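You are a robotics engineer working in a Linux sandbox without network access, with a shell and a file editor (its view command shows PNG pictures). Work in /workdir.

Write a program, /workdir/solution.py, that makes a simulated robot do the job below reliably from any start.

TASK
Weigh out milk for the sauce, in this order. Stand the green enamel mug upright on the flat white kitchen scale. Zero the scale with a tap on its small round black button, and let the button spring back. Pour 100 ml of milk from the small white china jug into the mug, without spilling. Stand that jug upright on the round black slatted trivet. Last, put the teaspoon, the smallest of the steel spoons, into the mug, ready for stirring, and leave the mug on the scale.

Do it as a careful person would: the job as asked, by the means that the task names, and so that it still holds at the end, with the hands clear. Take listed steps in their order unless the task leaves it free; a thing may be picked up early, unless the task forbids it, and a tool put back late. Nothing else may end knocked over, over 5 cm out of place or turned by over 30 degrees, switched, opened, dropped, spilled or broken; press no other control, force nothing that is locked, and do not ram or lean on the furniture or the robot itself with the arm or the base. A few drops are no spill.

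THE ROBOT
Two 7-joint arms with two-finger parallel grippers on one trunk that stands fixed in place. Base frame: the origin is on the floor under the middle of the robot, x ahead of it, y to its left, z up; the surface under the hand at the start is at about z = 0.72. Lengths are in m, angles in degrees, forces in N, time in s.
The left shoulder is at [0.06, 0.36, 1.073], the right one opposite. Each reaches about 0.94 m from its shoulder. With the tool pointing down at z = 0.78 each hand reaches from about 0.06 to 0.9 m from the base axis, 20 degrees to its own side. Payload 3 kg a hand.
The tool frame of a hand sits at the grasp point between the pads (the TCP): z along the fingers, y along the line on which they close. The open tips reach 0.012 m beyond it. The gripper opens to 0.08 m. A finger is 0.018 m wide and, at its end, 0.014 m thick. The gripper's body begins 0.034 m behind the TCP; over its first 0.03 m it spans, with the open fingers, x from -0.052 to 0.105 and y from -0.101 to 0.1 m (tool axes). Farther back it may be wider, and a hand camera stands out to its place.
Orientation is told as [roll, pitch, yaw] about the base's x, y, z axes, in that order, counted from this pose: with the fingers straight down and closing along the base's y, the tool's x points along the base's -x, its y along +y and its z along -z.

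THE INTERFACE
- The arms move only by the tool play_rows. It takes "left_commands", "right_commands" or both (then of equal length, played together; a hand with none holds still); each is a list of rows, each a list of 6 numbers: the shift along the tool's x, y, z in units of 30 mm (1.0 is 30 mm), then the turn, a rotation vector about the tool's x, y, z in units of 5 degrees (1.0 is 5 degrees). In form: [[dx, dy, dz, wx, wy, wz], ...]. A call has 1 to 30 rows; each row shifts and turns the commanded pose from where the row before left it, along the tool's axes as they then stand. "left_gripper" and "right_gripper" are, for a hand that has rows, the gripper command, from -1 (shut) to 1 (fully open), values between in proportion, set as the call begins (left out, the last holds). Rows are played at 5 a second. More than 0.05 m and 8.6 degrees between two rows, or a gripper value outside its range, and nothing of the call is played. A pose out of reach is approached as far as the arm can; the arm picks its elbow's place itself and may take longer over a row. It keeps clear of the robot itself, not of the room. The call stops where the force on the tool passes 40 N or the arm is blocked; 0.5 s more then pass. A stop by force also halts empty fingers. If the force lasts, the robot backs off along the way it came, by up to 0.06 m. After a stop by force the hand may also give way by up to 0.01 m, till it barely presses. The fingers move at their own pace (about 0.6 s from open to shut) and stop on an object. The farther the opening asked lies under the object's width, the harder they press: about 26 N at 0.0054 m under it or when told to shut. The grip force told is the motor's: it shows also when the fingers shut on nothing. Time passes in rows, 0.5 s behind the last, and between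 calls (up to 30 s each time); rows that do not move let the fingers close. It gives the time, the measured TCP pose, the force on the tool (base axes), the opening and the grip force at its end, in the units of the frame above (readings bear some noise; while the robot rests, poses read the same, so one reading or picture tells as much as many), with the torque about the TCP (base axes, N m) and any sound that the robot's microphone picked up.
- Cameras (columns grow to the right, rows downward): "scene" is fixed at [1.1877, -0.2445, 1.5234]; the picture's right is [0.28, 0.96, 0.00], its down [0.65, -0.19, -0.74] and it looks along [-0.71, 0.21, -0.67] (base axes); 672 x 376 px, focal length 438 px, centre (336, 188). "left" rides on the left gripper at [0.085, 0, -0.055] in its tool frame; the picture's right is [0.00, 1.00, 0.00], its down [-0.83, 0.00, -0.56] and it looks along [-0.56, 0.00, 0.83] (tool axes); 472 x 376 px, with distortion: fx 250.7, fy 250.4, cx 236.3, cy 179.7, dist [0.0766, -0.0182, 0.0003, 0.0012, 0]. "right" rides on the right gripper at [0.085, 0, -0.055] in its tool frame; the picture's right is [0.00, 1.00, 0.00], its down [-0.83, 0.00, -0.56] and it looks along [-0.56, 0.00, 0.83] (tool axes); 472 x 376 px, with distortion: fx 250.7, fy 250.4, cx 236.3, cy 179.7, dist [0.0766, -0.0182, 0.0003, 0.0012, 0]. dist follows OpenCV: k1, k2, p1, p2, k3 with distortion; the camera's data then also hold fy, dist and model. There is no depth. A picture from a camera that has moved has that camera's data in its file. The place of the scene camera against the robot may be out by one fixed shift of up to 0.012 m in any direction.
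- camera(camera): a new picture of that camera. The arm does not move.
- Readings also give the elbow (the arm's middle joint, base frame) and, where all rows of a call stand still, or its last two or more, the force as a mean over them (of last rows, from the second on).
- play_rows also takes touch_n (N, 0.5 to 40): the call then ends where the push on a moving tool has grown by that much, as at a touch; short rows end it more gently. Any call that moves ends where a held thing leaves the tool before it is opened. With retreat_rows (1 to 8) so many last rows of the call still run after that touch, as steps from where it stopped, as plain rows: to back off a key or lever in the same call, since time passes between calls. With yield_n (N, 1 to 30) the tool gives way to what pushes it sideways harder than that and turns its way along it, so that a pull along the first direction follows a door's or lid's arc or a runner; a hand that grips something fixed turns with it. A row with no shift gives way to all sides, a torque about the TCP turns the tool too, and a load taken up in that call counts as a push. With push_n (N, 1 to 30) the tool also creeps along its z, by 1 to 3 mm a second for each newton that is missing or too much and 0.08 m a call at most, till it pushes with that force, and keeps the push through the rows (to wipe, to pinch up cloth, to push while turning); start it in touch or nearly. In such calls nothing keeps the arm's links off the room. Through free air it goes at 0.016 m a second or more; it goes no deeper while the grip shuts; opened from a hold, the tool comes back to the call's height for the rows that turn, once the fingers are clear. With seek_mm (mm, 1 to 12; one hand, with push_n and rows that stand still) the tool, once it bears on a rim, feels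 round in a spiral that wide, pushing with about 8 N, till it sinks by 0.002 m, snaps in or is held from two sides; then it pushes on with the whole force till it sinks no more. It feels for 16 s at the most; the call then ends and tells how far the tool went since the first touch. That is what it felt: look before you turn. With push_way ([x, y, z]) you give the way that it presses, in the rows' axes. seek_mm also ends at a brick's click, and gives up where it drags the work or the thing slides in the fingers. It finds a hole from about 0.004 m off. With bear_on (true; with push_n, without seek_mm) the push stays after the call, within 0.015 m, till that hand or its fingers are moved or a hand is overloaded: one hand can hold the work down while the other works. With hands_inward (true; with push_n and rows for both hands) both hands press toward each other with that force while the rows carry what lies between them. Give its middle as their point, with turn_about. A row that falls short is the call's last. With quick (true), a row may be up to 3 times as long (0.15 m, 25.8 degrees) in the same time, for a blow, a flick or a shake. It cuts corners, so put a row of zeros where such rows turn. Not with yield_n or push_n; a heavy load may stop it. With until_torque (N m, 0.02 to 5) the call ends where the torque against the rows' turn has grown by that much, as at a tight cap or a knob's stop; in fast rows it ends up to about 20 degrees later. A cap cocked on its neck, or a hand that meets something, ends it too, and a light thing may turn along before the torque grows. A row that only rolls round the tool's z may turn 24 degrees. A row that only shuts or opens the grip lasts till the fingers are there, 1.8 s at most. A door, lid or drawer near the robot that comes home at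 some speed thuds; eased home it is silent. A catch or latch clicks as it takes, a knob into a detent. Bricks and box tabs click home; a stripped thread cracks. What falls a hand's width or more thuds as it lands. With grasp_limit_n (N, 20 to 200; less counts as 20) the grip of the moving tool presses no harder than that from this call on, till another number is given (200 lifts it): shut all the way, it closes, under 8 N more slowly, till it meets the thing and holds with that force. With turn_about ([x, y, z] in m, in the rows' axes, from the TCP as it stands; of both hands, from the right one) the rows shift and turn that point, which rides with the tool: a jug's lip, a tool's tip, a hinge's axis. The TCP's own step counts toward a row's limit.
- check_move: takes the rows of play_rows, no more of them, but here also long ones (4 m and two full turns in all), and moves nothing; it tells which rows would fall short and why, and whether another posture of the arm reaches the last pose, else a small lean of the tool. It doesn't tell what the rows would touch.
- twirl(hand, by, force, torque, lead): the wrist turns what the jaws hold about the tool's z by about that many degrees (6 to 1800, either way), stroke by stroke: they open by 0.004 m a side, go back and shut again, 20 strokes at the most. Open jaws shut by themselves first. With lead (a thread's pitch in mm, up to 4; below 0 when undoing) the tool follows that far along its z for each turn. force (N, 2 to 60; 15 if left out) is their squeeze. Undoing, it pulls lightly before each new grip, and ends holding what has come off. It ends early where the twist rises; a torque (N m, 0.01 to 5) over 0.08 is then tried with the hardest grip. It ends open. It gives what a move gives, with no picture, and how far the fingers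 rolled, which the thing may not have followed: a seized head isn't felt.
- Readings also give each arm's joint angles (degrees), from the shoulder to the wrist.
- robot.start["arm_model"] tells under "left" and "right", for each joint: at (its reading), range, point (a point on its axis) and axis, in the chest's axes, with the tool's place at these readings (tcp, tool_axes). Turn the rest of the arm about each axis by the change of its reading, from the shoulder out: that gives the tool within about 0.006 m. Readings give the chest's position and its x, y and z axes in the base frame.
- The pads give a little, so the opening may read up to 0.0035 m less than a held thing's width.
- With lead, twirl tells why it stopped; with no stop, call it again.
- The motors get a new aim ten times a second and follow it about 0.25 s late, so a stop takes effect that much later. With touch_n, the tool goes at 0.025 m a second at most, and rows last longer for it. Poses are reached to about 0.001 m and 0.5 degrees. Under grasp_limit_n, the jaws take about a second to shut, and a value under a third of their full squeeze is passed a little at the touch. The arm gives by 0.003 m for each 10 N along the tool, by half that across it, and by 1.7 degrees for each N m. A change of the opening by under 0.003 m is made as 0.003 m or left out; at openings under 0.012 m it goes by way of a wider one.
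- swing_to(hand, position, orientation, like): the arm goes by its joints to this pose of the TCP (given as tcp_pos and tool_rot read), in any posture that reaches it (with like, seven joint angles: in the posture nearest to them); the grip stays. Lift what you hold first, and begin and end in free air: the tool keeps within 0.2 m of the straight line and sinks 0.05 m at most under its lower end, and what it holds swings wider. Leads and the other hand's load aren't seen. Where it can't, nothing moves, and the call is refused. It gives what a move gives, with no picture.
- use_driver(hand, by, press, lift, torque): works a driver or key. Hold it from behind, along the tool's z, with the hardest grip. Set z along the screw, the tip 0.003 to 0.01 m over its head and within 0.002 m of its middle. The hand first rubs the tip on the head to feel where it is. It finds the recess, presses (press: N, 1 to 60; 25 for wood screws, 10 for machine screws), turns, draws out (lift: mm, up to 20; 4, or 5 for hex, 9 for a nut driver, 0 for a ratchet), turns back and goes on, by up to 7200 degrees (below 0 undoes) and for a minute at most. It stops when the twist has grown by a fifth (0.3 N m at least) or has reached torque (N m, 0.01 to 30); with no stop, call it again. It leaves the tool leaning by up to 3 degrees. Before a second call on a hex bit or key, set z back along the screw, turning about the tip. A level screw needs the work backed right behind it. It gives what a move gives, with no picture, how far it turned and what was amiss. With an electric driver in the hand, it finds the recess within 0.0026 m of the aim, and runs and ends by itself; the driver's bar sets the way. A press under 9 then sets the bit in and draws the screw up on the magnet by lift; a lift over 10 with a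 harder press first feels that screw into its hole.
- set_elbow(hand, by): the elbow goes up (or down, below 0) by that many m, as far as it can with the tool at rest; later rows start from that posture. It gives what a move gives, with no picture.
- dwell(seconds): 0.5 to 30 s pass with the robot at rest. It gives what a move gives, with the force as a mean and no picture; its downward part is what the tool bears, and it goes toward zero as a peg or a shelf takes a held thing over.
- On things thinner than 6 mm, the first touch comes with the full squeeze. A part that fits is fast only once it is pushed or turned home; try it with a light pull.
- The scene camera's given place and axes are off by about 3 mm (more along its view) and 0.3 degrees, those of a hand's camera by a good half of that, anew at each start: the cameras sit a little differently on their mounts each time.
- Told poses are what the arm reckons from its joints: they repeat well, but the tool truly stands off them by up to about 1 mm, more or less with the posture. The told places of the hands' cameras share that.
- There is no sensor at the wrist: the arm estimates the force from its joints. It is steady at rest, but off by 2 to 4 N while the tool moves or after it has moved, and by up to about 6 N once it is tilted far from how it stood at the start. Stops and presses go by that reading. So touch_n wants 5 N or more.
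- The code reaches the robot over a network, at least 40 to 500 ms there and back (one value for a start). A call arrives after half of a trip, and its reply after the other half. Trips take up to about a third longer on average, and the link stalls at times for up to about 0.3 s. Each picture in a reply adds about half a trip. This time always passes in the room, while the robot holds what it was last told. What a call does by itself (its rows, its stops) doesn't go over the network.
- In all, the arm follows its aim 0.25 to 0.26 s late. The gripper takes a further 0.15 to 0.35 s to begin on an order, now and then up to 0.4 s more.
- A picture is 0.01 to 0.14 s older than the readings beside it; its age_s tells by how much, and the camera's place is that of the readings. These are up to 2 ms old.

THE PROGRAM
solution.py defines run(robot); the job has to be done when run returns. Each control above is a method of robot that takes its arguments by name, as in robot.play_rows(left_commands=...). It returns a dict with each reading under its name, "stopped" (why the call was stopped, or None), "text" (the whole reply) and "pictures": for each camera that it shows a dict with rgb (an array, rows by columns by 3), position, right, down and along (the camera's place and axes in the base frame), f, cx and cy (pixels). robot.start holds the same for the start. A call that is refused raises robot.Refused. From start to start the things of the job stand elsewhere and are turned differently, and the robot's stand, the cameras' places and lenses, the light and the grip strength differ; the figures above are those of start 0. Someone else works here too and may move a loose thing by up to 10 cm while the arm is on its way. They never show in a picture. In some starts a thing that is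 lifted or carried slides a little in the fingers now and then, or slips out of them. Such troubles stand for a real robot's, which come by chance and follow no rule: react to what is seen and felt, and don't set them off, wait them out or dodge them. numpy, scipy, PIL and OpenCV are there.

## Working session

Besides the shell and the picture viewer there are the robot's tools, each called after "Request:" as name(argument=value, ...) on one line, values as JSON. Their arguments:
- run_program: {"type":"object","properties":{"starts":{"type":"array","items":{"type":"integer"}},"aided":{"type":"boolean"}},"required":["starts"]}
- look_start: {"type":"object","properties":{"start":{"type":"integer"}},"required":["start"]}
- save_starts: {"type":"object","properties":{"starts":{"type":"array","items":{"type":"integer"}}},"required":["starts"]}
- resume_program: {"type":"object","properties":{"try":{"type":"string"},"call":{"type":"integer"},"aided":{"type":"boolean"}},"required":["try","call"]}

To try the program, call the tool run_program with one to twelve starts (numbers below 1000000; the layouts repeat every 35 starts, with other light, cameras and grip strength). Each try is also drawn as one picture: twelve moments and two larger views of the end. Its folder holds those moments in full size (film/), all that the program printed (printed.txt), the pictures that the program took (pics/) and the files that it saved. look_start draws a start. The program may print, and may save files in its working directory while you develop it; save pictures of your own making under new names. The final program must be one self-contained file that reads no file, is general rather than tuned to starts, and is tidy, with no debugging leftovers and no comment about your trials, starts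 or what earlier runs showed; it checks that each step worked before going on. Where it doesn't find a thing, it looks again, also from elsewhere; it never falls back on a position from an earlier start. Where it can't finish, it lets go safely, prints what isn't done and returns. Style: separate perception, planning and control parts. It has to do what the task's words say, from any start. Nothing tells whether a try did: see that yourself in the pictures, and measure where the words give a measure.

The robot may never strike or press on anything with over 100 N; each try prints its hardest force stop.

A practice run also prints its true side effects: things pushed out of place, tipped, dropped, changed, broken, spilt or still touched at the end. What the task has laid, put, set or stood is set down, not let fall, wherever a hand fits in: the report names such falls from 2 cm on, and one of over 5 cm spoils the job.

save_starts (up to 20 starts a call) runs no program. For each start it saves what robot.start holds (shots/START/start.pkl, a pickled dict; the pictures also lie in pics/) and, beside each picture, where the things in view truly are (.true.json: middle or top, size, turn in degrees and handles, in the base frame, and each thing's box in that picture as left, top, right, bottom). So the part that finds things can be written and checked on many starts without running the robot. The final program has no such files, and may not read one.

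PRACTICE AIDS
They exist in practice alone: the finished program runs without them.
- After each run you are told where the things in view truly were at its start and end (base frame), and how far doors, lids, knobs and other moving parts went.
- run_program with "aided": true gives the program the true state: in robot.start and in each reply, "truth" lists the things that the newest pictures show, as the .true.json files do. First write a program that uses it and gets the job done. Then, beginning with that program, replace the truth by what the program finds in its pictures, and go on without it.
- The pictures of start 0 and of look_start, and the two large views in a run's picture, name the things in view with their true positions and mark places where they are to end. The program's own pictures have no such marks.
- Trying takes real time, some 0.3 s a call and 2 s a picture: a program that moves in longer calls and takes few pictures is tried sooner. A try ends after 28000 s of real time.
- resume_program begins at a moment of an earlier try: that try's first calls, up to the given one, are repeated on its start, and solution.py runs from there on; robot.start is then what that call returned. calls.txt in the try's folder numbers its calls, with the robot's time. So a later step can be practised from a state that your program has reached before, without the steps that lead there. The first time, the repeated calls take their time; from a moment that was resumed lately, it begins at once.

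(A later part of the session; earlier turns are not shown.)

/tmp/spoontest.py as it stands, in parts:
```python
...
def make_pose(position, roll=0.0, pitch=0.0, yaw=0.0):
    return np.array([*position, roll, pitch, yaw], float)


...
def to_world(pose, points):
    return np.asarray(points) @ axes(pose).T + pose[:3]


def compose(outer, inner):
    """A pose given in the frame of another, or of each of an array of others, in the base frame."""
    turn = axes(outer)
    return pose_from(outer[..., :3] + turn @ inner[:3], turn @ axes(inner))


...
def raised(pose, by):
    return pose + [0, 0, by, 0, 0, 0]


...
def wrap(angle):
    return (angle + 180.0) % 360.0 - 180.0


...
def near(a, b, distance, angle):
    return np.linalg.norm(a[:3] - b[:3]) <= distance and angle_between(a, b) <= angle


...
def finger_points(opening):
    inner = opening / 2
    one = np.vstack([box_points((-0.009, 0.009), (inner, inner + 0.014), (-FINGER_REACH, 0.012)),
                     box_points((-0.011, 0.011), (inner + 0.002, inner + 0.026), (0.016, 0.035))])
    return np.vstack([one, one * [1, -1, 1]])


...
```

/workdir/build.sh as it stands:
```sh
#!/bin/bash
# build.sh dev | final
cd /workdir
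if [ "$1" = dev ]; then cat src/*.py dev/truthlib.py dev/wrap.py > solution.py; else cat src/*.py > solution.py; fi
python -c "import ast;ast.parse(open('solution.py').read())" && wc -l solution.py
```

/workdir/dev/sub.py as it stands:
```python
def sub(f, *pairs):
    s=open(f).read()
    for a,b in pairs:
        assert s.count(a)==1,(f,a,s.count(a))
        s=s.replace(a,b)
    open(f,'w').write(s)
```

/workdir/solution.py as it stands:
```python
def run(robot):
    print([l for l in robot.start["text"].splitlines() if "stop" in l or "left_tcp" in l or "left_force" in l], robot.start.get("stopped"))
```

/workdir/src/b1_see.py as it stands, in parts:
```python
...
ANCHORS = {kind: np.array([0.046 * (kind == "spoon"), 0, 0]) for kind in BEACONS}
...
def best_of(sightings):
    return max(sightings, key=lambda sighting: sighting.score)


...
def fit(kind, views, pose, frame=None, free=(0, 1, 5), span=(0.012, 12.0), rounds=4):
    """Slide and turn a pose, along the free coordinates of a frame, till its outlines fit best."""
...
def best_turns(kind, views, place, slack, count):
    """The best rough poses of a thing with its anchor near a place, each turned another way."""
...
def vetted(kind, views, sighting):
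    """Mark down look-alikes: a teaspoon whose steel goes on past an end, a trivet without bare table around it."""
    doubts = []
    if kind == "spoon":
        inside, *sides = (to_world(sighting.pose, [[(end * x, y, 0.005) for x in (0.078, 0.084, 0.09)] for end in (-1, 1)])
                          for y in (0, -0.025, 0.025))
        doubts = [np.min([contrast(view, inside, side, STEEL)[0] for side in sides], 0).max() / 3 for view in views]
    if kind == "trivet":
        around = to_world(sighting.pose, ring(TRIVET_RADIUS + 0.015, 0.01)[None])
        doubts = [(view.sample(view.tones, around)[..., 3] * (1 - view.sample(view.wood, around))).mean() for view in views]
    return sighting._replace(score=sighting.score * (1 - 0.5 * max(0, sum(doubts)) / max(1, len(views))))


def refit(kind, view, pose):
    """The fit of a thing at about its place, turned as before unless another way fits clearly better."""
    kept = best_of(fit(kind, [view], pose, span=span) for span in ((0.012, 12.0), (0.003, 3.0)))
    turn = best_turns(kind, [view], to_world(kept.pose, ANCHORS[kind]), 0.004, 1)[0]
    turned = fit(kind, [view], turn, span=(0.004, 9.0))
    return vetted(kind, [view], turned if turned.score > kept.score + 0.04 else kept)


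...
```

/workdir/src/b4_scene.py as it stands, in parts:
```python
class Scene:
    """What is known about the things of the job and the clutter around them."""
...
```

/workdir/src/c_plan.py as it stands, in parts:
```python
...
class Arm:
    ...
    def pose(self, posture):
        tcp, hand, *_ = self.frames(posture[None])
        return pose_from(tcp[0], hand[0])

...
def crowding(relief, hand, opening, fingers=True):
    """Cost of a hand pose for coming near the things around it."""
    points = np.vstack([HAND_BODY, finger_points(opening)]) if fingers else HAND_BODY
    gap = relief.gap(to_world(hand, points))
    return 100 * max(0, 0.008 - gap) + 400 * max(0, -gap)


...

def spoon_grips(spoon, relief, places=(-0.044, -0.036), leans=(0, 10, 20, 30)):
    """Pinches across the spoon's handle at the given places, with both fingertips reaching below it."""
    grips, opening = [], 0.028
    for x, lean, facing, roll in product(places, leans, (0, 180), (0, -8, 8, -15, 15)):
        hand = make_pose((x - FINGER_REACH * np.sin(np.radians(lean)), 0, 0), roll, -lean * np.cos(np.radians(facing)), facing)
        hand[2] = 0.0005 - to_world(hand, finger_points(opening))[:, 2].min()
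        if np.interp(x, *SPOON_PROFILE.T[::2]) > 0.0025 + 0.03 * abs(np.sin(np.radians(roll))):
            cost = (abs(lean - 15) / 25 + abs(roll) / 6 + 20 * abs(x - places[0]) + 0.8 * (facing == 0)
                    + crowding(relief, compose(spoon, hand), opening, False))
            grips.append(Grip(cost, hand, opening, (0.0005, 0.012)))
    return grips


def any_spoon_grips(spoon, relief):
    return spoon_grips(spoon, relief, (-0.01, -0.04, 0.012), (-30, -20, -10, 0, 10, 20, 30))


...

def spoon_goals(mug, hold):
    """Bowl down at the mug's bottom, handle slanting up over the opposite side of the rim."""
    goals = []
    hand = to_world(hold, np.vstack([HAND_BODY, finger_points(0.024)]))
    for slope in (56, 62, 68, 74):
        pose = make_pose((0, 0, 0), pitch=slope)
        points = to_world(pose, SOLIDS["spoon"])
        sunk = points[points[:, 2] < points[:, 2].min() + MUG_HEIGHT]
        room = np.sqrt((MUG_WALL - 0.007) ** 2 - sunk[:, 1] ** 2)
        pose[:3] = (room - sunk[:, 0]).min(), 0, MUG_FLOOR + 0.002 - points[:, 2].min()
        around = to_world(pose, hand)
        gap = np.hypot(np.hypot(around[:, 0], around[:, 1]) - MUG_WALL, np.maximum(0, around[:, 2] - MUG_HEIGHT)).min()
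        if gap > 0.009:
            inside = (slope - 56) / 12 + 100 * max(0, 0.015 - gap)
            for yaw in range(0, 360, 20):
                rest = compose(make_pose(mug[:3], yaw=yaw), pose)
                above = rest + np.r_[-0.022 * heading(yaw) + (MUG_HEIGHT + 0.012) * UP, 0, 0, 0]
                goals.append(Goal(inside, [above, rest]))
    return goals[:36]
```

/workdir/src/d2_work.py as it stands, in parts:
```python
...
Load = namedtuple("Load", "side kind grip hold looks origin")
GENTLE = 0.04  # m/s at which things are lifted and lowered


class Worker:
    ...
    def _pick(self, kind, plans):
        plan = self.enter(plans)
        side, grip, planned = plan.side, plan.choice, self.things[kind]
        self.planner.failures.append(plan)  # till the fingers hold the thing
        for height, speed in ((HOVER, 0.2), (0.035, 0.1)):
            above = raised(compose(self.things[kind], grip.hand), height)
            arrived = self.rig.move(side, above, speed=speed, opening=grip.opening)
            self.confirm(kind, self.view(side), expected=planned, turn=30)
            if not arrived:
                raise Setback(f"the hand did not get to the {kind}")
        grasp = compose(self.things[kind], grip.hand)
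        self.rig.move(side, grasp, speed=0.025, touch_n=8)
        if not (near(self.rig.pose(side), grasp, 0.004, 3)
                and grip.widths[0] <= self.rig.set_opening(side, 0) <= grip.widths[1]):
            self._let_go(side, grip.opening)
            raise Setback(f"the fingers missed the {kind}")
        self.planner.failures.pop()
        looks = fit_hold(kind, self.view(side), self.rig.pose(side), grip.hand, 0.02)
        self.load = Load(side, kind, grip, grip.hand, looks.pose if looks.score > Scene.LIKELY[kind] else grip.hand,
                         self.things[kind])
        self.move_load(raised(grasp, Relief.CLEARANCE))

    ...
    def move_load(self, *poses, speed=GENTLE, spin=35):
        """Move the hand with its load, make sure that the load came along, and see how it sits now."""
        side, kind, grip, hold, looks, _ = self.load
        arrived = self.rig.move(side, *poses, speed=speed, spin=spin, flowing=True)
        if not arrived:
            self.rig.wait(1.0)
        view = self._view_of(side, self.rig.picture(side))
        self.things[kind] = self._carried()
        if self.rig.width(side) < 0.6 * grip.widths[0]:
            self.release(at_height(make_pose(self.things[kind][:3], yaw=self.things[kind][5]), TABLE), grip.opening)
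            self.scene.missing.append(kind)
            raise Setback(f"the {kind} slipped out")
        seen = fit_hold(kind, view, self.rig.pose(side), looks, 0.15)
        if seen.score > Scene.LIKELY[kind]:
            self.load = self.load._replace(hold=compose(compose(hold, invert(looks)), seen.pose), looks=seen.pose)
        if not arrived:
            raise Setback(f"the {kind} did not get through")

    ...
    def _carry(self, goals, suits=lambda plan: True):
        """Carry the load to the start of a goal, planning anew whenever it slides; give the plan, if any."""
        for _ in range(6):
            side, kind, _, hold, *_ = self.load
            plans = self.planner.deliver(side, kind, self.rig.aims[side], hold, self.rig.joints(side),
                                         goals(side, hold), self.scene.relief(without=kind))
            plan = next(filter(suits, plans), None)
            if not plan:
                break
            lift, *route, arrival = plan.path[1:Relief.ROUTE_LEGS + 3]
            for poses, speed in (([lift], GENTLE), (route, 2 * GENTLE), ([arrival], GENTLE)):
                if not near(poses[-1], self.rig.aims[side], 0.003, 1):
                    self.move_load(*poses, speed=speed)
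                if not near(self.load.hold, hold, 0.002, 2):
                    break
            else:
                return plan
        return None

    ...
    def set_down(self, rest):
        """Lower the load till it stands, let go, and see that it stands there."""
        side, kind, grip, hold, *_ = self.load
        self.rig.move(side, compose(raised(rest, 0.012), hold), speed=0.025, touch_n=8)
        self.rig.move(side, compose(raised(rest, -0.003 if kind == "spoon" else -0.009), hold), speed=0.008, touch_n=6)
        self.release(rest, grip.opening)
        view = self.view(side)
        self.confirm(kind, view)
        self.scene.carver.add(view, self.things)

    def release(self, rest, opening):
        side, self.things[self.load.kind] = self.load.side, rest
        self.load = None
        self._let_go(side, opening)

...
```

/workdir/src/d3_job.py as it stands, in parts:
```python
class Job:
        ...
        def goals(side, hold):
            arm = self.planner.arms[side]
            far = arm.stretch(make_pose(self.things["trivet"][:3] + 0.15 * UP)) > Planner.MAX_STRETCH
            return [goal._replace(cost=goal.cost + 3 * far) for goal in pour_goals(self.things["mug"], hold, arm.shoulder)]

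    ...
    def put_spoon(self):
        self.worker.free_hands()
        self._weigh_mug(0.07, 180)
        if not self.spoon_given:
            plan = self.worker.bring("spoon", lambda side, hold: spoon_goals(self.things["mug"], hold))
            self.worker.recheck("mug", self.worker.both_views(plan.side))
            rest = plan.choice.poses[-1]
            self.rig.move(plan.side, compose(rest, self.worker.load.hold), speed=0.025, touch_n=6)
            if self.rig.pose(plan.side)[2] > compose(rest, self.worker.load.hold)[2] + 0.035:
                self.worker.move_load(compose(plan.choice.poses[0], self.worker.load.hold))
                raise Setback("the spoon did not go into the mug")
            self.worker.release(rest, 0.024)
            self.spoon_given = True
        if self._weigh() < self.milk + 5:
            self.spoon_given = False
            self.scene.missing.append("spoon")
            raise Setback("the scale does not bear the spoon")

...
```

```bash
cd /workdir && python - <<'E'
import sys; sys.path.insert(0,'dev')
from sub import sub
sub('src/c_plan.py',
('''def spoon_grips(spoon, relief, places=(-0.044, -0.036), leans=(0, 10, 20, 30)):
    """Pinches across the spoon's handle at the given places, with both fingertips reaching below it."""
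    grips, opening = [], 0.028
    for x, lean, facing, roll in product(places, leans, (0, 180), (0, -8, 8, -15, 15)):
        hand = make_pose((x - FINGER_REACH * np.sin(np.radians(lean)), 0, 0), roll, -lean * np.cos(np.radians(facing)), facing)
        hand[2] = 0.0005 - to_world(hand, finger_points(opening))[:, 2].min()
        if np.interp(x, *SPOON_PROFILE.T[::2]) > 0.0025 + 0.03 * abs(np.sin(np.radians(roll))):
            cost = (abs(lean - 15) / 25 + abs(roll) / 6 + 20 * abs(x - places[0]) + 0.8 * (facing == 0)
                    + crowding(relief, compose(spoon, hand), opening, False))
''','''def spoon_grips(spoon, relief, places=(-0.022, -0.032), leans=(10, 20, 30, 40)):
    """Pinches across the spoon's handle where it arches, with both fingertips reaching below it.

    The hand leans toward the handle's end, and never so that its camera looks along the table.
    """
    grips, opening = [], 0.028
    for x, lean, facing, roll in product(places, leans, (0, 180), (0, -8, 8, -15, 15)):
        pitch = lean if facing else -lean
        hand = make_pose((x - FINGER_REACH * np.sin(np.radians(lean)), 0, 0), roll, pitch, facing)
        hand[2] = 0.001 - to_world(hand, finger_points(opening))[:, 2].min()
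        if pitch >= -10 and np.interp(x, *SPOON_PROFILE.T[::2]) > 0.0025 + 0.03 * abs(np.sin(np.radians(roll))):
            cost = (abs(pitch - 25) / 30 + abs(roll) / 6 + 40 * abs(x - places[0])
                    + crowding(relief, compose(spoon, hand), opening, False))
'''),
('''(-0.01, -0.04, 0.012), (-30, -20, -10, 0, 10, 20, 30))''','''(-0.01, -0.032, 0.012), (-30, -20, -10, 0, 10, 20, 30))'''),
('finger_points(0.024)]))\n    for slope','finger_points(SPOON_RELEASE)]))\n    for slope'),
('''        if gap > 0.009:
            inside = (slope - 56) / 12 + 100 * max(0, 0.015 - gap)''','''        if gap > 0.0105:
            inside = (slope - 56) / 20 + 200 * max(0, 0.016 - gap)'''),
('''    return goals[:36]''','''    return sorted(goals, key=lambda goal: goal.cost)[:36]'''),
('''def spoon_goals(mug, hold):''','''SPOON_RELEASE = 0.018  # the opening that lets the spoon go in the mug's mouth


def spoon_goals(mug, hold):'''),
)
sub('src/d3_job.py',('self.worker.release(rest, 0.024)','self.worker.release(rest, SPOON_RELEASE)'))
sub('src/b4_scene.py',
('''    BASES =''','''    HELD = {"mug": 0.36, "jug": 0.45, "spoon": 0.8}  # the same for a new hold of a thing in the fingers
    BASES ='''))
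sub('src/d2_work.py',
('looks.score > Scene.LIKELY[kind]','looks.score > Scene.HELD[kind]'),
('seen.score > Scene.LIKELY[kind]','seen.score > Scene.HELD[kind]'),
('raised(rest, -0.003 if kind == "spoon" else -0.009)','raised(rest, 0 if kind == "spoon" else -0.009)'),
)
sub('src/b1_see.py',
('''    """Mark down look-alikes: a teaspoon whose steel goes on past an end, a trivet without bare table around it."""
    doubts = []
''','''    """Mark down look-alikes.

    Such are a teaspoon whose steel goes on past an end, a trivet without bare table around it,
    and a scale that turns its display away from the robot.
    """
    doubts = [0.3 * (abs(wrap(sighting.pose[5])) > 120) for _ in views if kind == "scale"]
'''),
('''    kept = best_of(fit(kind, [view], pose, span=span) for span in ((0.012, 12.0), (0.003, 3.0)))
    turn = best_turns(kind, [view], to_world(kept.pose, ANCHORS[kind]), 0.004, 1)[0]
    turned = fit(kind, [view], turn, span=(0.004, 9.0))
    return vetted(kind, [view], turned if turned.score > kept.score + 0.04 else kept)
''','''    kept = best_of(vetted(kind, [view], fit(kind, [view], pose, span=span)) for span in ((0.012, 12.0), (0.003, 3.0)))
    turn = best_turns(kind, [view], to_world(kept.pose, ANCHORS[kind]), 0.004, 1)[0]
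    turned = vetted(kind, [view], fit(kind, [view], turn, span=(0.004, 9.0)))
    return turned if turned.score > kept.score + 0.04 else kept
'''))
E
cd dev; export OMP_NUM_THREADS=1; (python t_plan.py t $(seq 0 17) > /tmp/p1.txt 2>&1 &  python t_plan.py t $(seq 18 34) > /tmp/p2.txt 2>&1; wait); cat /tmp/p1.txt /tmp/p2.txt | sed -E 's/^([0-9]+) .* spoon/\1 spoon/'
```

```text
0 spoon l2.9/NONE [  0.  30. 180.] 68 6s
1 spoon l4.5/r9.2 [  0.  20. 180.] 68 9s
2 spoon l2.8/r3.9 [  0.  30. 180.] 68 18s
3 spoon l3.5/NONE [  0.  20. 180.] 68 6s
4 spoon l5.5/NONE [  0.  40. 180.] 68 8s
5 spoon l23.9/NONE (stop 12 l8.1/r18.5 [0.02, 0.0, 0.02, 15.0, 30.0, 0.0] 20s) l3.4/r2.9 [  0.  30. 180.] 68 30s
6 spoon NONE/NONE (stop 12 l4.6/NONE [-0.0, 0.0, 0.02, 0.0, 30.0, 0.0] 20s) l3.1/r5.5 [  0.  20. 180.] 68 29s
7 spoon l8.7/r5.9 [  0.  30. 180.] 62 9s
8 spoon l3.1/NONE [  0.  30. 180.] 68 5s
9 spoon l2.7/r3.4 [  0.  30. 180.] 68 10s
10 spoon l3.4/NONE [  0.  40. 180.] 62 9s
11 spoon l7.4/r5.4 [  0.  10. 180.] 74 17s
12 spoon l8.1/NONE (stop 12 l4.5/NONE [-0.0, 0.0, 0.02, 0.0, 30.0, 0.0] 22s) l3.3/r3.6 [  0.  30. 180.] 68 32s
13 spoon l3.5/r4.1 [  0.  30. 180.] 68 10s
14 spoon l4.6/NONE [  0.  20. 180.] 68 8s
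15 spoon l11.9/NONE (stop 12 l4.8/NONE [-0.0, 0.0, 0.02, 0.0, 30.0, 0.0] 20s) l2.9/r3.7 [  0.  30. 180.] 68 26s
16 spoon l7.0/NONE (stop 12 l4.5/r5.0 [-0.0, 0.0, 0.02, 0.0, 30.0, 0.0] 20s) l3.8/r3.2 [  0.  30. 180.] 68 29s
17 spoon l11.1/NONE (stop 12 l4.1/NONE [-0.0, 0.0, 0.02, 0.0, 30.0, 0.0] 18s) l2.9/r3.2 [  0.  30. 180.] 68 28s
18 spoon l9.4/NONE (stop 12 l3.9/NONE [-0.0, 0.0, 0.02, 0.0, 30.0, 0.0] 21s) l3.0/r3.5 [  0.  30. 180.] 68 32s
19 spoon l2.8/NONE [  0.  30. 180.] 68 7s
20 spoon l2.8/NONE [  0.  30. 180.] 68 15s
21 spoon l7.2/NONE (stop 12 l4.9/NONE [-0.0, 0.0, 0.02, 0.0, 30.0, 0.0] 19s) l3.0/r3.4 [  0.  30. 180.] 68 27s
22 spoon l4.3/r9.2 [  0.  20. 180.] 68 8s
23 spoon l13.1/NONE (stop 12 l4.1/NONE [-0.0, 0.0, 0.02, 0.0, 30.0, 0.0] 19s) l3.0/r3.4 [  0.  30. 180.] 68 29s
24 spoon l3.9/r5.7 [  0.  30. 180.] 68 9s
25 spoon NONE/NONE (stop 12 l4.9/NONE [-0.0, 0.0, 0.02, 0.0, 30.0, 0.0] 21s) l3.0/r3.4 [  0.  30. 180.] 68 31s
26 spoon l3.5/r3.8 [  0.  20. 180.] 68 10s
27 spoon l2.6/NONE [  0.  30. 180.] 68 6s
28 spoon l10.4/NONE (stop 12 l4.4/NONE [-0.01, 0.0, 0.02, 0.0, 20.0, 0.0] 20s) l2.9/r3.3 [  0.  30. 180.] 68 30s
29 spoon NONE/NONE (stop 12 l5.8/NONE [0.02, 0.0, 0.02, 0.0, 30.0, 0.0] 19s) l3.0/r3.4 [  0.  30. 180.] 68 27s
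30 spoon l3.8/NONE [  0.  30. 180.] 68 7s
31 spoon NONE/NONE (stop 12 l4.3/NONE [-0.0, 0.0, 0.02, 0.0, 30.0, 0.0] 20s) l3.0/r3.5 [  0.  30. 180.] 68 30s
32 spoon l3.2/r3.8 [  0.  30. 180.] 68 8s
33 spoon l6.6/NONE (stop 12 l5.7/r13.4 [-0.0, 0.0, 0.02, 0.0, 30.0, 0.0] 21s) [  0.  40. 180.] 62 26s
34 spoon l4.7/NONE [  0.  40. 180.] 68 5s
```

```bash
cd /workdir && python - <<'E'
import sys; sys.path.insert(0,'dev')
from sub import sub
sub('src/d2_work.py',
('''            for poses, speed in (([lift], GENTLE), (route, 2 * GENTLE), ([arrival], GENTLE)):
                if not near(poses[-1], self.rig.aims[side], 0.003, 1):
                    self.move_load(*poses, speed=speed)
''','''            for poses, speed in (([lift], GENTLE), (route, 2 * GENTLE), ([arrival], GENTLE)):
                if not near(poses[-1], self.rig.aims[side], 0.003, 1):
                    self.move_load(*poses, speed=speed * PACES[kind], spin=35 * PACES[kind])
'''),
('''GENTLE = 0.04  # m/s at which things are lifted and lowered
''','''GENTLE = 0.04  # m/s at which things are lifted and lowered
PACES = {"mug": 1.0, "jug": 1.0, "spoon": 1.2}
'''))
E
git -C /workdir status >/dev/null 2>&1; sed -i 's/^PACES = .*//' /dev/null; grep -n "spin" src/d1_rig.py | head
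```

```text
55:    def move(self, side, *poses, speed=0.2, spin=40.0, opening=None, flowing=False, **guards):
62:            for leg in self._legs(stretch, speed, spin):
73:    def _legs(self, path, speed, spin):
75:        times = np.maximum(np.linalg.norm(change[:, :3], axis=1) / speed, np.abs(change[:, 3:]).sum(1) / spin) + 1e-6sed: couldn't edit /dev/null: not a regular file
```

```bash
cd /workdir && python - <<'E'
import sys; sys.path.insert(0,'dev')
from sub import sub
sub('src/d2_work.py',
('speed=speed * PACES[kind], spin=35 * PACES[kind])','speed=speed)'),
('''PACES = {"mug": 1.0, "jug": 1.0, "spoon": 1.2}
''',''))
E
./build.sh dev
```

```text
2034 solution.py
```

Request:
run_program(starts=[88,89,91,92,94,96,98,99,100,101,102,104], aided=true)

```text
start 88: the program ran to its end; ended at 539 s after 234 calls; force stops 0; side effects: none; picture: runs/024_start88/film.png
truly, at the start (base frame, m): enamel mug middle [0.335, 0.111, 0.76], turned 10.0 degrees; kitchen scale pan top [0.693, 0.145, 0.738], turned -90.0 degrees; kitchen scale tare button middle [0.589, 0.09, 0.739], slid to -0.0 (shut 0.0, open 0.002); milk jug middle [0.438, -0.024, 0.77], turned 116.0 degrees; trivet top [0.393, -0.294, 0.738], turned -39.0 degrees; teaspoon middle [0.385, 0.442, 0.727], turned -26.0 degrees; groundnut bowl middle [0.625, -0.05, 0.754], turned 180.0 degrees; ladle middle [0.71, 0.4, 0.764], turned 180.0 degrees; serving spoon middle [0.71, 0.3, 0.731], turned 180.0 degrees; mortar middle [0.775, -0.075, 0.765], turned 180.0 degrees; salt dish middle [0.735, -0.22, 0.743], turned 180.0 degrees
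truly, at the end (base frame, m): enamel mug middle [0.68, 0.157, 0.778], turned 119.0 degrees; kitchen scale pan top [0.693, 0.145, 0.738], turned -90.0 degrees; kitchen scale tare button middle [0.589, 0.09, 0.739], slid to -0.0 (shut 0.0, open 0.002); milk jug middle [0.408, -0.292, 0.788], turned 0.0 degrees; trivet top [0.393, -0.294, 0.738], turned -39.0 degrees; teaspoon middle [0.685, 0.16, 0.795], turned -80.0 degrees; trivet middle [0.393, -0.294, 0.729], turned -39.0 degrees
truly, parts that move: kitchen scale tare button slides from 0 (shut) to 2 (open) mm: -0 at the start, -0 to -0 on the way, -0 at the end; dial turns from 0 (shut) to 355 (open) degrees: 0 at the start, 0 to 0 on the way, 0 at the end
[166] Trying again: the spoon is not in view.
[192] Trying again: the spoon slipped out.
left: [] milk 102 t 538.6 calls 234 cpu 146

start 89: the program ran to its end; ended at 412 s after 224 calls; force stops 0; side effects: none; picture: runs/024_start89/film.png
truly, at the start (base frame, m): enamel mug middle [0.53, 0.147, 0.76], turned 68.0 degrees; kitchen scale pan top [0.743, 0.145, 0.738], turned -90.0 degrees; kitchen scale tare button middle [0.639, 0.09, 0.739], slid to -0.0 (shut 0.0, open 0.002); milk jug middle [0.42, -0.051, 0.77], turned 41.0 degrees; trivet top [0.537, -0.352, 0.738], turned -175.0 degrees; teaspoon middle [0.386, 0.406, 0.727], turned -174.0 degrees; groundnut bowl middle [0.675, -0.05, 0.754], turned 180.0 degrees; trivet middle [0.537, -0.352, 0.729], turned -175.0 degrees; ladle middle [0.76, 0.4, 0.764], turned 180.0 degrees; salt dish middle [0.785, -0.22, 0.743], turned 180.0 degrees; mortar middle [0.825, -0.075, 0.765], turned 180.0 degrees; serving spoon middle [0.76, 0.3, 0.731], turned 180.0 degrees
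truly, at the end (base frame, m): enamel mug middle [0.734, 0.156, 0.778], turned 112.0 degrees; kitchen scale pan top [0.743, 0.145, 0.738], turned -90.0 degrees; kitchen scale tare button middle [0.639, 0.09, 0.739], slid to -0.0 (shut 0.0, open 0.002); milk jug middle [0.542, -0.34, 0.788], turned 2.0 degrees; teaspoon middle [0.757, 0.143, 0.796], turned -179.0 degrees; trivet middle [0.537, -0.352, 0.729], turned -175.0 degrees
truly, parts that move: kitchen scale tare button slides from 0 (shut) to 2 (open) mm: -0 at the start, -0 to -0 on the way, -0 at the end; dial turns from 0 (shut) to 355 (open) degrees: 0 at the start, 0 to 0 on the way, 0 at the end; front left ring knob turns from 0 (shut) to 160 (open) degrees: 0 at the start, 0 to 0 on the way, 0 at the end; back left ring knob turns from 0 (shut) to 160 (open) degrees: 0 at the start, 0 to 0 on the way, 0 at the end
[17] Trying again: the mug is not where it was.
[21] Trying again: the mug is not where it was.
[186] Trying again: the jug is not where it was.
left: [] milk 102 t 411.6 calls 224 cpu 109

start 91: the program ran to its end; ended at 478 s after 246 calls; force stops 0; side effects: none; picture: runs/024_start91/film.png
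truly, at the start (base frame, m): enamel mug middle [0.422, 0.163, 0.76], turned -25.0 degrees; kitchen scale pan top [0.643, 0.195, 0.738], turned -90.0 degrees; kitchen scale tare button middle [0.539, 0.14, 0.739], slid to -0.0 (shut 0.0, open 0.002); milk jug middle [0.299, 0.032, 0.77], turned -91.0 degrees; trivet top [0.316, -0.23, 0.738], turned -141.0 degrees; teaspoon middle [0.374, 0.521, 0.727], turned 71.0 degrees; groundnut bowl middle [0.575, 0.0, 0.754], turned 180.0 degrees; mortar middle [0.725, -0.025, 0.765], turned 180.0 degrees; kitchen scale middle [0.625, 0.195, 0.729], turned -90.0 degrees; salt dish middle [0.685, -0.17, 0.743], turned 180.0 degrees; ladle middle [0.66, 0.45, 0.764], turned 180.0 degrees; serving spoon middle [0.66, 0.35, 0.731], turned 180.0 degrees; pestle middle [0.775, 0.18, 0.739], turned -85.0 degrees; trivet middle [0.316, -0.23, 0.729], turned -141.0 degrees
truly, at the end (base frame, m): enamel mug middle [0.632, 0.208, 0.778], turned 115.0 degrees; kitchen scale pan top [0.643, 0.195, 0.738], turned -90.0 degrees; kitchen scale tare button middle [0.539, 0.14, 0.739], slid to -0.0 (shut 0.0, open 0.002); milk jug middle [0.333, -0.23, 0.788], turned 0.0 degrees; teaspoon middle [0.631, 0.209, 0.795], turned -60.0 degrees; ladle middle [0.66, 0.45, 0.764], turned 180.0 degrees
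truly, parts that move: kitchen scale tare button slides from 0 (shut) to 2 (open) mm: -0 at the start, -0 to -0 on the way, -0 at the end; front left ring knob turns from 0 (shut) to 160 (open) degrees: 0 at the start, 0 to 0 on the way, 0 at the end; dial turns from 0 (shut) to 355 (open) degrees: 0 at the start, 0 to 0 on the way, 0 at the end
left: [] milk 103 t 478.3 calls 246 cpu 120

start 92: the program ran to its end; ended at 397 s after 203 calls; force stops 0; side effects: none; picture: runs/024_start92/film.png
truly, at the start (base frame, m): enamel mug middle [0.304, 0.151, 0.76], turned 22.0 degrees; kitchen scale pan top [0.643, 0.095, 0.738], turned -90.0 degrees; kitchen scale tare button middle [0.539, 0.04, 0.739], slid to -0.0 (shut 0.0, open 0.002); milk jug middle [0.323, -0.026, 0.77], turned 129.0 degrees; trivet top [0.366, -0.469, 0.738], turned 174.0 degrees; teaspoon middle [0.385, 0.398, 0.727], turned 130.0 degrees; groundnut bowl middle [0.575, -0.1, 0.754], turned 180.0 degrees; mortar middle [0.725, -0.125, 0.765], turned 180.0 degrees; salt dish middle [0.685, -0.27, 0.743], turned 180.0 degrees; ladle middle [0.66, 0.35, 0.764], turned 180.0 degrees; bowl of boiled managu middle [0.655, -0.45, 0.76], turned 180.0 degrees; serving spoon middle [0.66, 0.25, 0.731], turned 180.0 degrees; kitchen scale middle [0.625, 0.095, 0.729], turned -90.0 degrees
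truly, at the end (base frame, m): enamel mug middle [0.63, 0.109, 0.778], turned 118.0 degrees; kitchen scale pan top [0.643, 0.095, 0.738], turned -90.0 degrees; kitchen scale tare button middle [0.539, 0.04, 0.739], slid to -0.0 (shut 0.0, open 0.002); milk jug middle [0.379, -0.478, 0.788], turned -40.0 degrees; trivet top [0.366, -0.469, 0.738], turned 174.0 degrees; teaspoon middle [0.643, 0.082, 0.795], turned 119.0 degrees; trivet middle [0.366, -0.469, 0.729], turned 174.0 degrees
truly, parts that move: kitchen scale tare button slides from 0 (shut) to 2 (open) mm: -0 at the start, -0 to -0 on the way, -0 at the end; dial turns from 0 (shut) to 355 (open) degrees: 0 at the start, 0 to 0 on the way, 0 at the end; front left ring knob turns from 0 (shut) to 160 (open) degrees: 0 at the start, 0 to 0 on the way, 0 at the end; back left ring knob turns from 0 (shut) to 160 (open) degrees: 0 at the start, 0 to 0 on the way, 0 at the end
[17] Trying again: the mug is not where it was.
left: [] milk 103 t 397.2 calls 203 cpu 86

start 94: the program ran to its end; ended at 382 s after 230 calls; force stops 0; side effects: none; picture: runs/024_start94/film.png
truly, at the start (base frame, m): enamel mug middle [0.261, 0.101, 0.76], turned -113.0 degrees; kitchen scale pan top [0.643, 0.195, 0.738], turned -90.0 degrees; kitchen scale tare button middle [0.539, 0.14, 0.739], slid to -0.0 (shut 0.0, open 0.002); milk jug middle [0.363, -0.053, 0.77], turned -56.0 degrees; trivet top [0.411, -0.271, 0.738], turned 151.0 degrees; teaspoon middle [0.464, 0.211, 0.727], turned 70.0 degrees; groundnut bowl middle [0.575, 0.0, 0.754], turned 180.0 degrees; salt dish middle [0.685, -0.17, 0.743], turned 180.0 degrees; ladle middle [0.66, 0.45, 0.764], turned 180.0 degrees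; trivet middle [0.411, -0.271, 0.729], turned 151.0 degrees; serving spoon middle [0.66, 0.35, 0.731], turned 180.0 degrees; mortar middle [0.725, -0.025, 0.765], turned 180.0 degrees; bowl of boiled managu middle [0.655, -0.35, 0.76], turned 180.0 degrees; kitchen scale middle [0.625, 0.195, 0.729], turned -90.0 degrees
truly, at the end (base frame, m): enamel mug middle [0.628, 0.206, 0.778], turned 124.0 degrees; kitchen scale pan top [0.643, 0.195, 0.738], turned -90.0 degrees; kitchen scale tare button middle [0.539, 0.14, 0.739], slid to -0.0 (shut 0.0, open 0.002); milk jug middle [0.405, -0.288, 0.788], turned -100.0 degrees; teaspoon middle [0.627, 0.18, 0.795], turned 59.0 degrees; trivet middle [0.411, -0.271, 0.729], turned 151.0 degrees; ladle middle [0.66, 0.45, 0.764], turned 180.0 degrees; front left ring knob middle [0.567, -0.605, 0.767], turned to 0.0 degrees (shut 0.0, open 160.0)
truly, parts that move: kitchen scale tare button slides from 0 (shut) to 2 (open) mm: -0 at the start, -0 to -0 on the way, -0 at the end; front left ring knob turns from 0 (shut) to 160 (open) degrees: 0 at the start, 0 to 0 on the way, 0 at the end; dial turns from 0 (shut) to 355 (open) degrees: 0 at the start, 0 to 0 on the way, 0 at the end
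[76] Trying again: the jug has to be taken anew.
left: [] milk 103 t 382.1 calls 230 cpu 95

start 96: the program ran to its end; ended at 404 s after 214 calls; force stops 0; side effects: none; picture: runs/024_start96/film.png
truly, at the start (base frame, m): enamel mug middle [0.363, 0.08, 0.76], turned 73.0 degrees; kitchen scale pan top [0.643, 0.145, 0.738], turned -90.0 degrees; kitchen scale tare button middle [0.539, 0.09, 0.739], slid to -0.0 (shut 0.0, open 0.002); milk jug middle [0.396, -0.08, 0.77], turned 97.0 degrees; trivet top [0.389, -0.308, 0.738], turned -88.0 degrees; teaspoon middle [0.371, 0.227, 0.727], turned 154.0 degrees; bowl of boiled managu middle [0.655, -0.4, 0.76], turned 180.0 degrees; salt dish middle [0.685, -0.22, 0.743], turned 180.0 degrees; lid middle [0.835, -0.465, 0.823], turned -100.0 degrees; mortar middle [0.725, -0.075, 0.765], turned 180.0 degrees; ladle middle [0.66, 0.4, 0.764], turned 180.0 degrees; serving spoon middle [0.66, 0.3, 0.731], turned 180.0 degrees; groundnut bowl middle [0.575, -0.05, 0.754], turned 180.0 degrees; kitchen scale middle [0.625, 0.145, 0.729], turned -90.0 degrees; trivet middle [0.389, -0.308, 0.729], turned -88.0 degrees; groundnut paste jar middle [0.835, -0.465, 0.775], turned -100.0 degrees
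truly, at the end (base frame, m): enamel mug middle [0.629, 0.158, 0.778], turned 119.0 degrees; kitchen scale pan top [0.643, 0.145, 0.738], turned -90.0 degrees; kitchen scale tare button middle [0.539, 0.09, 0.739], slid to -0.0 (shut 0.0, open 0.002); milk jug middle [0.401, -0.308, 0.788], turned 0.0 degrees; teaspoon middle [0.647, 0.135, 0.795], turned 139.0 degrees; trivet middle [0.389, -0.308, 0.729], turned -88.0 degrees; ladle middle [0.66, 0.4, 0.764], turned 180.0 degrees
truly, parts that move: kitchen scale tare button slides from 0 (shut) to 2 (open) mm: -0 at the start, -0 to -0 on the way, -0 at the end; dial turns from 0 (shut) to 355 (open) degrees: 0 at the start, 0 to 0 on the way, 0 at the end; front left ring knob turns from 0 (shut) to 160 (open) degrees: 0 at the start, 0 to 0 on the way, 0 at the end
left: [] milk 101 t 404.2 calls 214 cpu 102

start 98: the program ran to its end; ended at 494 s after 266 calls; force stops 0; side effects: none; picture: runs/024_start98/film.png
truly, at the start (base frame, m): enamel mug middle [0.405, -0.05, 0.76], turned -39.0 degrees; kitchen scale pan top [0.643, 0.145, 0.738], turned -90.0 degrees; kitchen scale tare button middle [0.539, 0.09, 0.739], slid to -0.0 (shut 0.0, open 0.002); milk jug middle [0.254, 0.008, 0.77], turned -115.0 degrees; trivet top [0.361, -0.34, 0.738], turned 36.0 degrees; teaspoon middle [0.409, 0.41, 0.727], turned -31.0 degrees; serving spoon middle [0.66, 0.3, 0.731], turned 180.0 degrees; kitchen scale middle [0.625, 0.145, 0.729], turned -90.0 degrees; groundnut bowl middle [0.575, -0.05, 0.754], turned 180.0 degrees; trivet middle [0.361, -0.34, 0.729], turned 36.0 degrees; ladle middle [0.66, 0.4, 0.764], turned 180.0 degrees; salt dish middle [0.685, -0.22,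 0.743], turned 180.0 degrees; bowl of boiled managu middle [0.655, -0.4, 0.76], turned 180.0 degrees; mortar middle [0.725, -0.075, 0.765], turned 180.0 degrees; pestle middle [0.775, 0.13, 0.739], turned -85.0 degrees
truly, at the end (base frame, m): enamel mug middle [0.629, 0.159, 0.778], turned 116.0 degrees; kitchen scale pan top [0.643, 0.145, 0.738], turned -90.0 degrees; kitchen scale tare button middle [0.539, 0.09, 0.739], slid to -0.0 (shut 0.0, open 0.002); milk jug middle [0.372, -0.327, 0.788], turned 39.0 degrees; teaspoon middle [0.62, 0.151, 0.795], turned -20.0 degrees; trivet middle [0.361, -0.34, 0.729], turned 36.0 degrees; ladle middle [0.66, 0.4, 0.764], turned 180.0 degrees
truly, parts that move: kitchen scale tare button slides from 0 (shut) to 2 (open) mm: -0 at the start, -0 to -0 on the way, -0 at the end; dial turns from 0 (shut) to 355 (open) degrees: 0 at the start, 0 to 0 on the way, 0 at the end; front left ring knob turns from 0 (shut) to 160 (open) degrees: 0 at the start, 0 to 0 on the way, 0 at the end
[53] Trying again: the mug is not in view.
left: [] milk 105 t 494.4 calls 266 cpu 132

start 99: the program ran to its end; ended at 586 s after 268 calls; force stops 0; side effects: none; picture: runs/024_start99/film.png
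truly, at the start (base frame, m): enamel mug middle [0.453, 0.32, 0.76], turned -89.0 degrees; kitchen scale pan top [0.643, 0.195, 0.738], turned -90.0 degrees; kitchen scale tare button middle [0.539, 0.14, 0.739], slid to -0.0 (shut 0.0, open 0.002); milk jug middle [0.391, -0.037, 0.77], turned 125.0 degrees; trivet top [0.362, -0.236, 0.738], turned -3.0 degrees; teaspoon middle [0.284, 0.442, 0.727], turned 23.0 degrees; groundnut bowl middle [0.575, 0.0, 0.754], turned 180.0 degrees; mortar middle [0.725, -0.025, 0.765], turned 180.0 degrees; kitchen scale middle [0.625, 0.195, 0.729], turned -90.0 degrees; salt dish middle [0.685, -0.17, 0.743], turned 180.0 degrees; pestle middle [0.775, 0.18, 0.739], turned -85.0 degrees; ladle middle [0.66, 0.45, 0.764], turned 180.0 degrees; serving spoon middle [0.66, 0.35, 0.731], turned 180.0 degrees
truly, at the end (base frame, m): enamel mug middle [0.633, 0.208, 0.778], turned 123.0 degrees; kitchen scale pan top [0.643, 0.195, 0.738], turned -90.0 degrees; kitchen scale tare button middle [0.539, 0.14, 0.739], slid to -0.0 (shut 0.0, open 0.002); milk jug middle [0.383, -0.237, 0.788], turned 0.0 degrees; trivet top [0.362, -0.236, 0.738], turned -4.0 degrees; teaspoon middle [0.62, 0.193, 0.797], turned 0.0 degrees; ladle middle [0.66, 0.45, 0.764], turned 180.0 degrees; front left ring knob middle [0.567, -0.605, 0.767], turned to 0.0 degrees (shut 0.0, open 160.0); trivet middle [0.362, -0.236, 0.729], turned -4.0 degrees
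truly, parts that move: kitchen scale tare button slides from 0 (shut) to 2 (open) mm: -0 at the start, -0 to -0 on the way, -0 at the end; front left ring knob turns from 0 (shut) to 160 (open) degrees: 0 at the start, 0 to 0 on the way, 0 at the end; back left ring knob turns from 0 (shut) to 160 (open) degrees: 0 at the start, 0 to 0 on the way, 0 at the end; dial turns from 0 (shut) to 355 (open) degrees: 0 at the start, 0 to 0 on the way, 0 at the end
[29] Trying again: the mug is not where it was.
[35] Trying again: the mug is not where it was.
[39] Trying again: the mug is not where it was.
[202] Trying again: the spoon slipped out.
left: [] milk 103 t 586.2 calls 268 cpu 174

start 100: the program ran to its end; ended at 353 s after 199 calls; force stops 0; side effects: none; picture: runs/024_start100/film.png
truly, at the start (base frame, m): enamel mug middle [0.475, 0.15, 0.76], turned -75.0 degrees; kitchen scale pan top [0.693, 0.145, 0.738], turned -90.0 degrees; kitchen scale tare button middle [0.589, 0.09, 0.739], slid to -0.0 (shut 0.0, open 0.002); milk jug middle [0.346, -0.002, 0.77], turned -46.0 degrees; trivet top [0.346, -0.23, 0.738], turned 102.0 degrees; teaspoon middle [0.428, 0.441, 0.727], turned -102.0 degrees; ladle middle [0.71, 0.4, 0.764], turned 180.0 degrees; serving spoon middle [0.71, 0.3, 0.731], turned 180.0 degrees; groundnut bowl middle [0.625, -0.05, 0.754], turned 180.0 degrees; kitchen scale middle [0.675, 0.145, 0.729], turned -90.0 degrees; mortar middle [0.775, -0.075, 0.765], turned 180.0 degrees
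truly, at the end (base frame, m): enamel mug middle [0.681, 0.156, 0.778], turned 112.0 degrees; kitchen scale pan top [0.693, 0.145, 0.738], turned -90.0 degrees; kitchen scale tare button middle [0.589, 0.09, 0.739], slid to -0.0 (shut 0.0, open 0.002); milk jug middle [0.359, -0.241, 0.788], turned -40.0 degrees; trivet top [0.346, -0.23, 0.738], turned 102.0 degrees; teaspoon middle [0.694, 0.155, 0.794], turned -120.0 degrees
truly, parts that move: kitchen scale tare button slides from 0 (shut) to 2 (open) mm: -0 at the start, -0 to -0 on the way, -0 at the end; dial turns from 0 (shut) to 355 (open) degrees: 0 at the start, 0 to 0 on the way, 0 at the end
left: [] milk 102 t 353.3 calls 199 cpu 90

start 101: the program ran to its end; ended at 444 s after 237 calls; force stops 0; side effects: none; picture: runs/024_start101/film.png
truly, at the start (base frame, m): enamel mug middle [0.454, 0.044, 0.76], turned 86.0 degrees; kitchen scale pan top [0.693, 0.145, 0.738], turned -90.0 degrees; kitchen scale tare button middle [0.589, 0.09, 0.739], slid to -0.0 (shut 0.0, open 0.002); milk jug middle [0.318, -0.037, 0.77], turned 15.0 degrees; trivet top [0.417, -0.477, 0.738], turned 162.0 degrees; teaspoon middle [0.318, 0.446, 0.727], turned 1.0 degrees; groundnut bowl middle [0.625, -0.05, 0.754], turned 180.0 degrees; salt dish middle [0.735, -0.22, 0.743], turned 180.0 degrees; mortar middle [0.775, -0.075, 0.765], turned 180.0 degrees; ladle middle [0.71, 0.4, 0.764], turned 180.0 degrees; serving spoon middle [0.71, 0.3, 0.731], turned 180.0 degrees; bowl of boiled managu middle [0.705, -0.4, 0.76], turned 180.0 degrees; kitchen scale middle [0.675, 0.145, 0.729], turned -90.0 degrees
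truly, at the end (base frame, m): enamel mug middle [0.679, 0.159, 0.778], turned 118.0 degrees; kitchen scale pan top [0.693, 0.145, 0.738], turned -90.0 degrees; kitchen scale tare button middle [0.589, 0.09, 0.739], slid to -0.0 (shut 0.0, open 0.002); milk jug middle [0.426, -0.487, 0.788], turned -40.0 degrees; trivet top [0.417, -0.477, 0.738], turned 162.0 degrees; teaspoon middle [0.67, 0.147, 0.795], turned -1.0 degrees; trivet middle [0.417, -0.477, 0.729], turned 162.0 degrees
truly, parts that move: kitchen scale tare button slides from 0 (shut) to 2 (open) mm: -0 at the start, -0 to -0 on the way, -0 at the end; dial turns from 0 (shut) to 355 (open) degrees: 0 at the start, 0 to 0 on the way, 0 at the end; front left ring knob turns from 0 (shut) to 160 (open) degrees: 0 at the start, 0 to 0 on the way, 0 at the end
[173] Trying again: the spoon is not in view.
left: [] milk 102 t 444.1 calls 237 cpu 133

start 102: the program ran to its end; ended at 416 s after 227 calls; force stops 0; side effects: none; picture: runs/024_start102/film.png
truly, at the start (base frame, m): enamel mug middle [0.303, 0.116, 0.76], turned -108.0 degrees; kitchen scale pan top [0.643, 0.145, 0.738], turned -90.0 degrees; kitchen scale tare button middle [0.539, 0.09, 0.739], slid to -0.0 (shut 0.0, open 0.002); milk jug middle [0.295, -0.143, 0.77], turned 155.0 degrees; trivet top [0.374, -0.406, 0.738], turned 69.0 degrees; teaspoon middle [0.348, 0.259, 0.727], turned 134.0 degrees; mortar middle [0.725, -0.075, 0.765], turned 180.0 degrees; salt dish middle [0.685, -0.22, 0.743], turned 180.0 degrees; groundnut bowl middle [0.575, -0.05, 0.754], turned 180.0 degrees; ladle middle [0.66, 0.4, 0.764], turned 180.0 degrees; serving spoon middle [0.66, 0.3, 0.731], turned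 180.0 degrees; bowl of boiled managu middle [0.655, -0.4, 0.76], turned 180.0 degrees; lid middle [0.835, -0.465, 0.823], turned -100.0 degrees; kitchen scale middle [0.625, 0.145, 0.729], turned -90.0 degrees
truly, at the end (base frame, m): enamel mug middle [0.629, 0.16, 0.778], turned 113.0 degrees; kitchen scale pan top [0.643, 0.145, 0.738], turned -90.0 degrees; kitchen scale tare button middle [0.539, 0.09, 0.739], slid to -0.0 (shut 0.0, open 0.002); milk jug middle [0.369, -0.422, 0.788], turned -100.0 degrees; trivet top [0.374, -0.406, 0.738], turned 69.0 degrees; teaspoon middle [0.64, 0.13, 0.795], turned 120.0 degrees; trivet middle [0.374, -0.406, 0.729], turned 69.0 degrees; ladle middle [0.66, 0.4, 0.764], turned 180.0 degrees
truly, parts that move: kitchen scale tare button slides from 0 (shut) to 2 (open) mm: -0 at the start, -0 to -0 on the way, -0 at the end; dial turns from 0 (shut) to 355 (open) degrees: 0 at the start, 0 to 0 on the way, 0 at the end; front left ring knob turns from 0 (shut) to 160 (open) degrees: 0 at the start, 0 to 0 on the way, 0 at the end; back left ring knob turns from 0 (shut) to 160 (open) degrees: 0 at the start, 0 to 0 on the way, 0 at the end
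left: [] milk 104 t 415.8 calls 227 cpu 95

start 104: the program ran to its end; ended at 394 s after 221 calls; force stops 0; side effects: none; picture: runs/024_start104/film.png
truly, at the start (base frame, m): enamel mug middle [0.436, 0.245, 0.76], turned 4.0 degrees; kitchen scale pan top [0.693, 0.195, 0.738], turned -90.0 degrees; kitchen scale tare button middle [0.589, 0.14, 0.739], slid to -0.0 (shut 0.0, open 0.002); milk jug middle [0.34, 0.094, 0.77], turned -7.0 degrees; trivet top [0.404, -0.431, 0.738], turned 154.0 degrees; teaspoon middle [0.406, 0.484, 0.727], turned 80.0 degrees; ladle middle [0.71, 0.45, 0.764], turned 180.0 degrees; groundnut bowl middle [0.625, 0.0, 0.754], turned 180.0 degrees; mortar middle [0.775, -0.025, 0.765], turned 180.0 degrees; serving spoon middle [0.71, 0.35, 0.731], turned 180.0 degrees; salt dish middle [0.735, -0.17, 0.743], turned 180.0 degrees; kitchen scale middle [0.675, 0.195, 0.729], turned -90.0 degrees; pestle middle [0.825, 0.18, 0.739], turned -85.0 degrees
truly, at the end (base frame, m): enamel mug middle [0.681, 0.209, 0.778], turned 117.0 degrees; kitchen scale pan top [0.693, 0.195, 0.738], turned -90.0 degrees; kitchen scale tare button middle [0.589, 0.14, 0.739], slid to -0.0 (shut 0.0, open 0.002); milk jug middle [0.419, -0.431, 0.788], turned 0.0 degrees; trivet top [0.404, -0.431, 0.738], turned 154.0 degrees; teaspoon middle [0.683, 0.18, 0.795], turned 80.0 degrees; trivet middle [0.404, -0.431, 0.729], turned 154.0 degrees
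truly, parts that move: kitchen scale tare button slides from 0 (shut) to 2 (open) mm: -0 at the start, -0 to -0 on the way, -0 at the end; dial turns from 0 (shut) to 355 (open) degrees: 0 at the start, 0 to 0 on the way, 0 at the end; front left ring knob turns from 0 (shut) to 160 (open) degrees: 0 at the start, 0 to 0 on the way, 0 at the end
left: [] milk 103 t 394.1 calls 221 cpu 92
```

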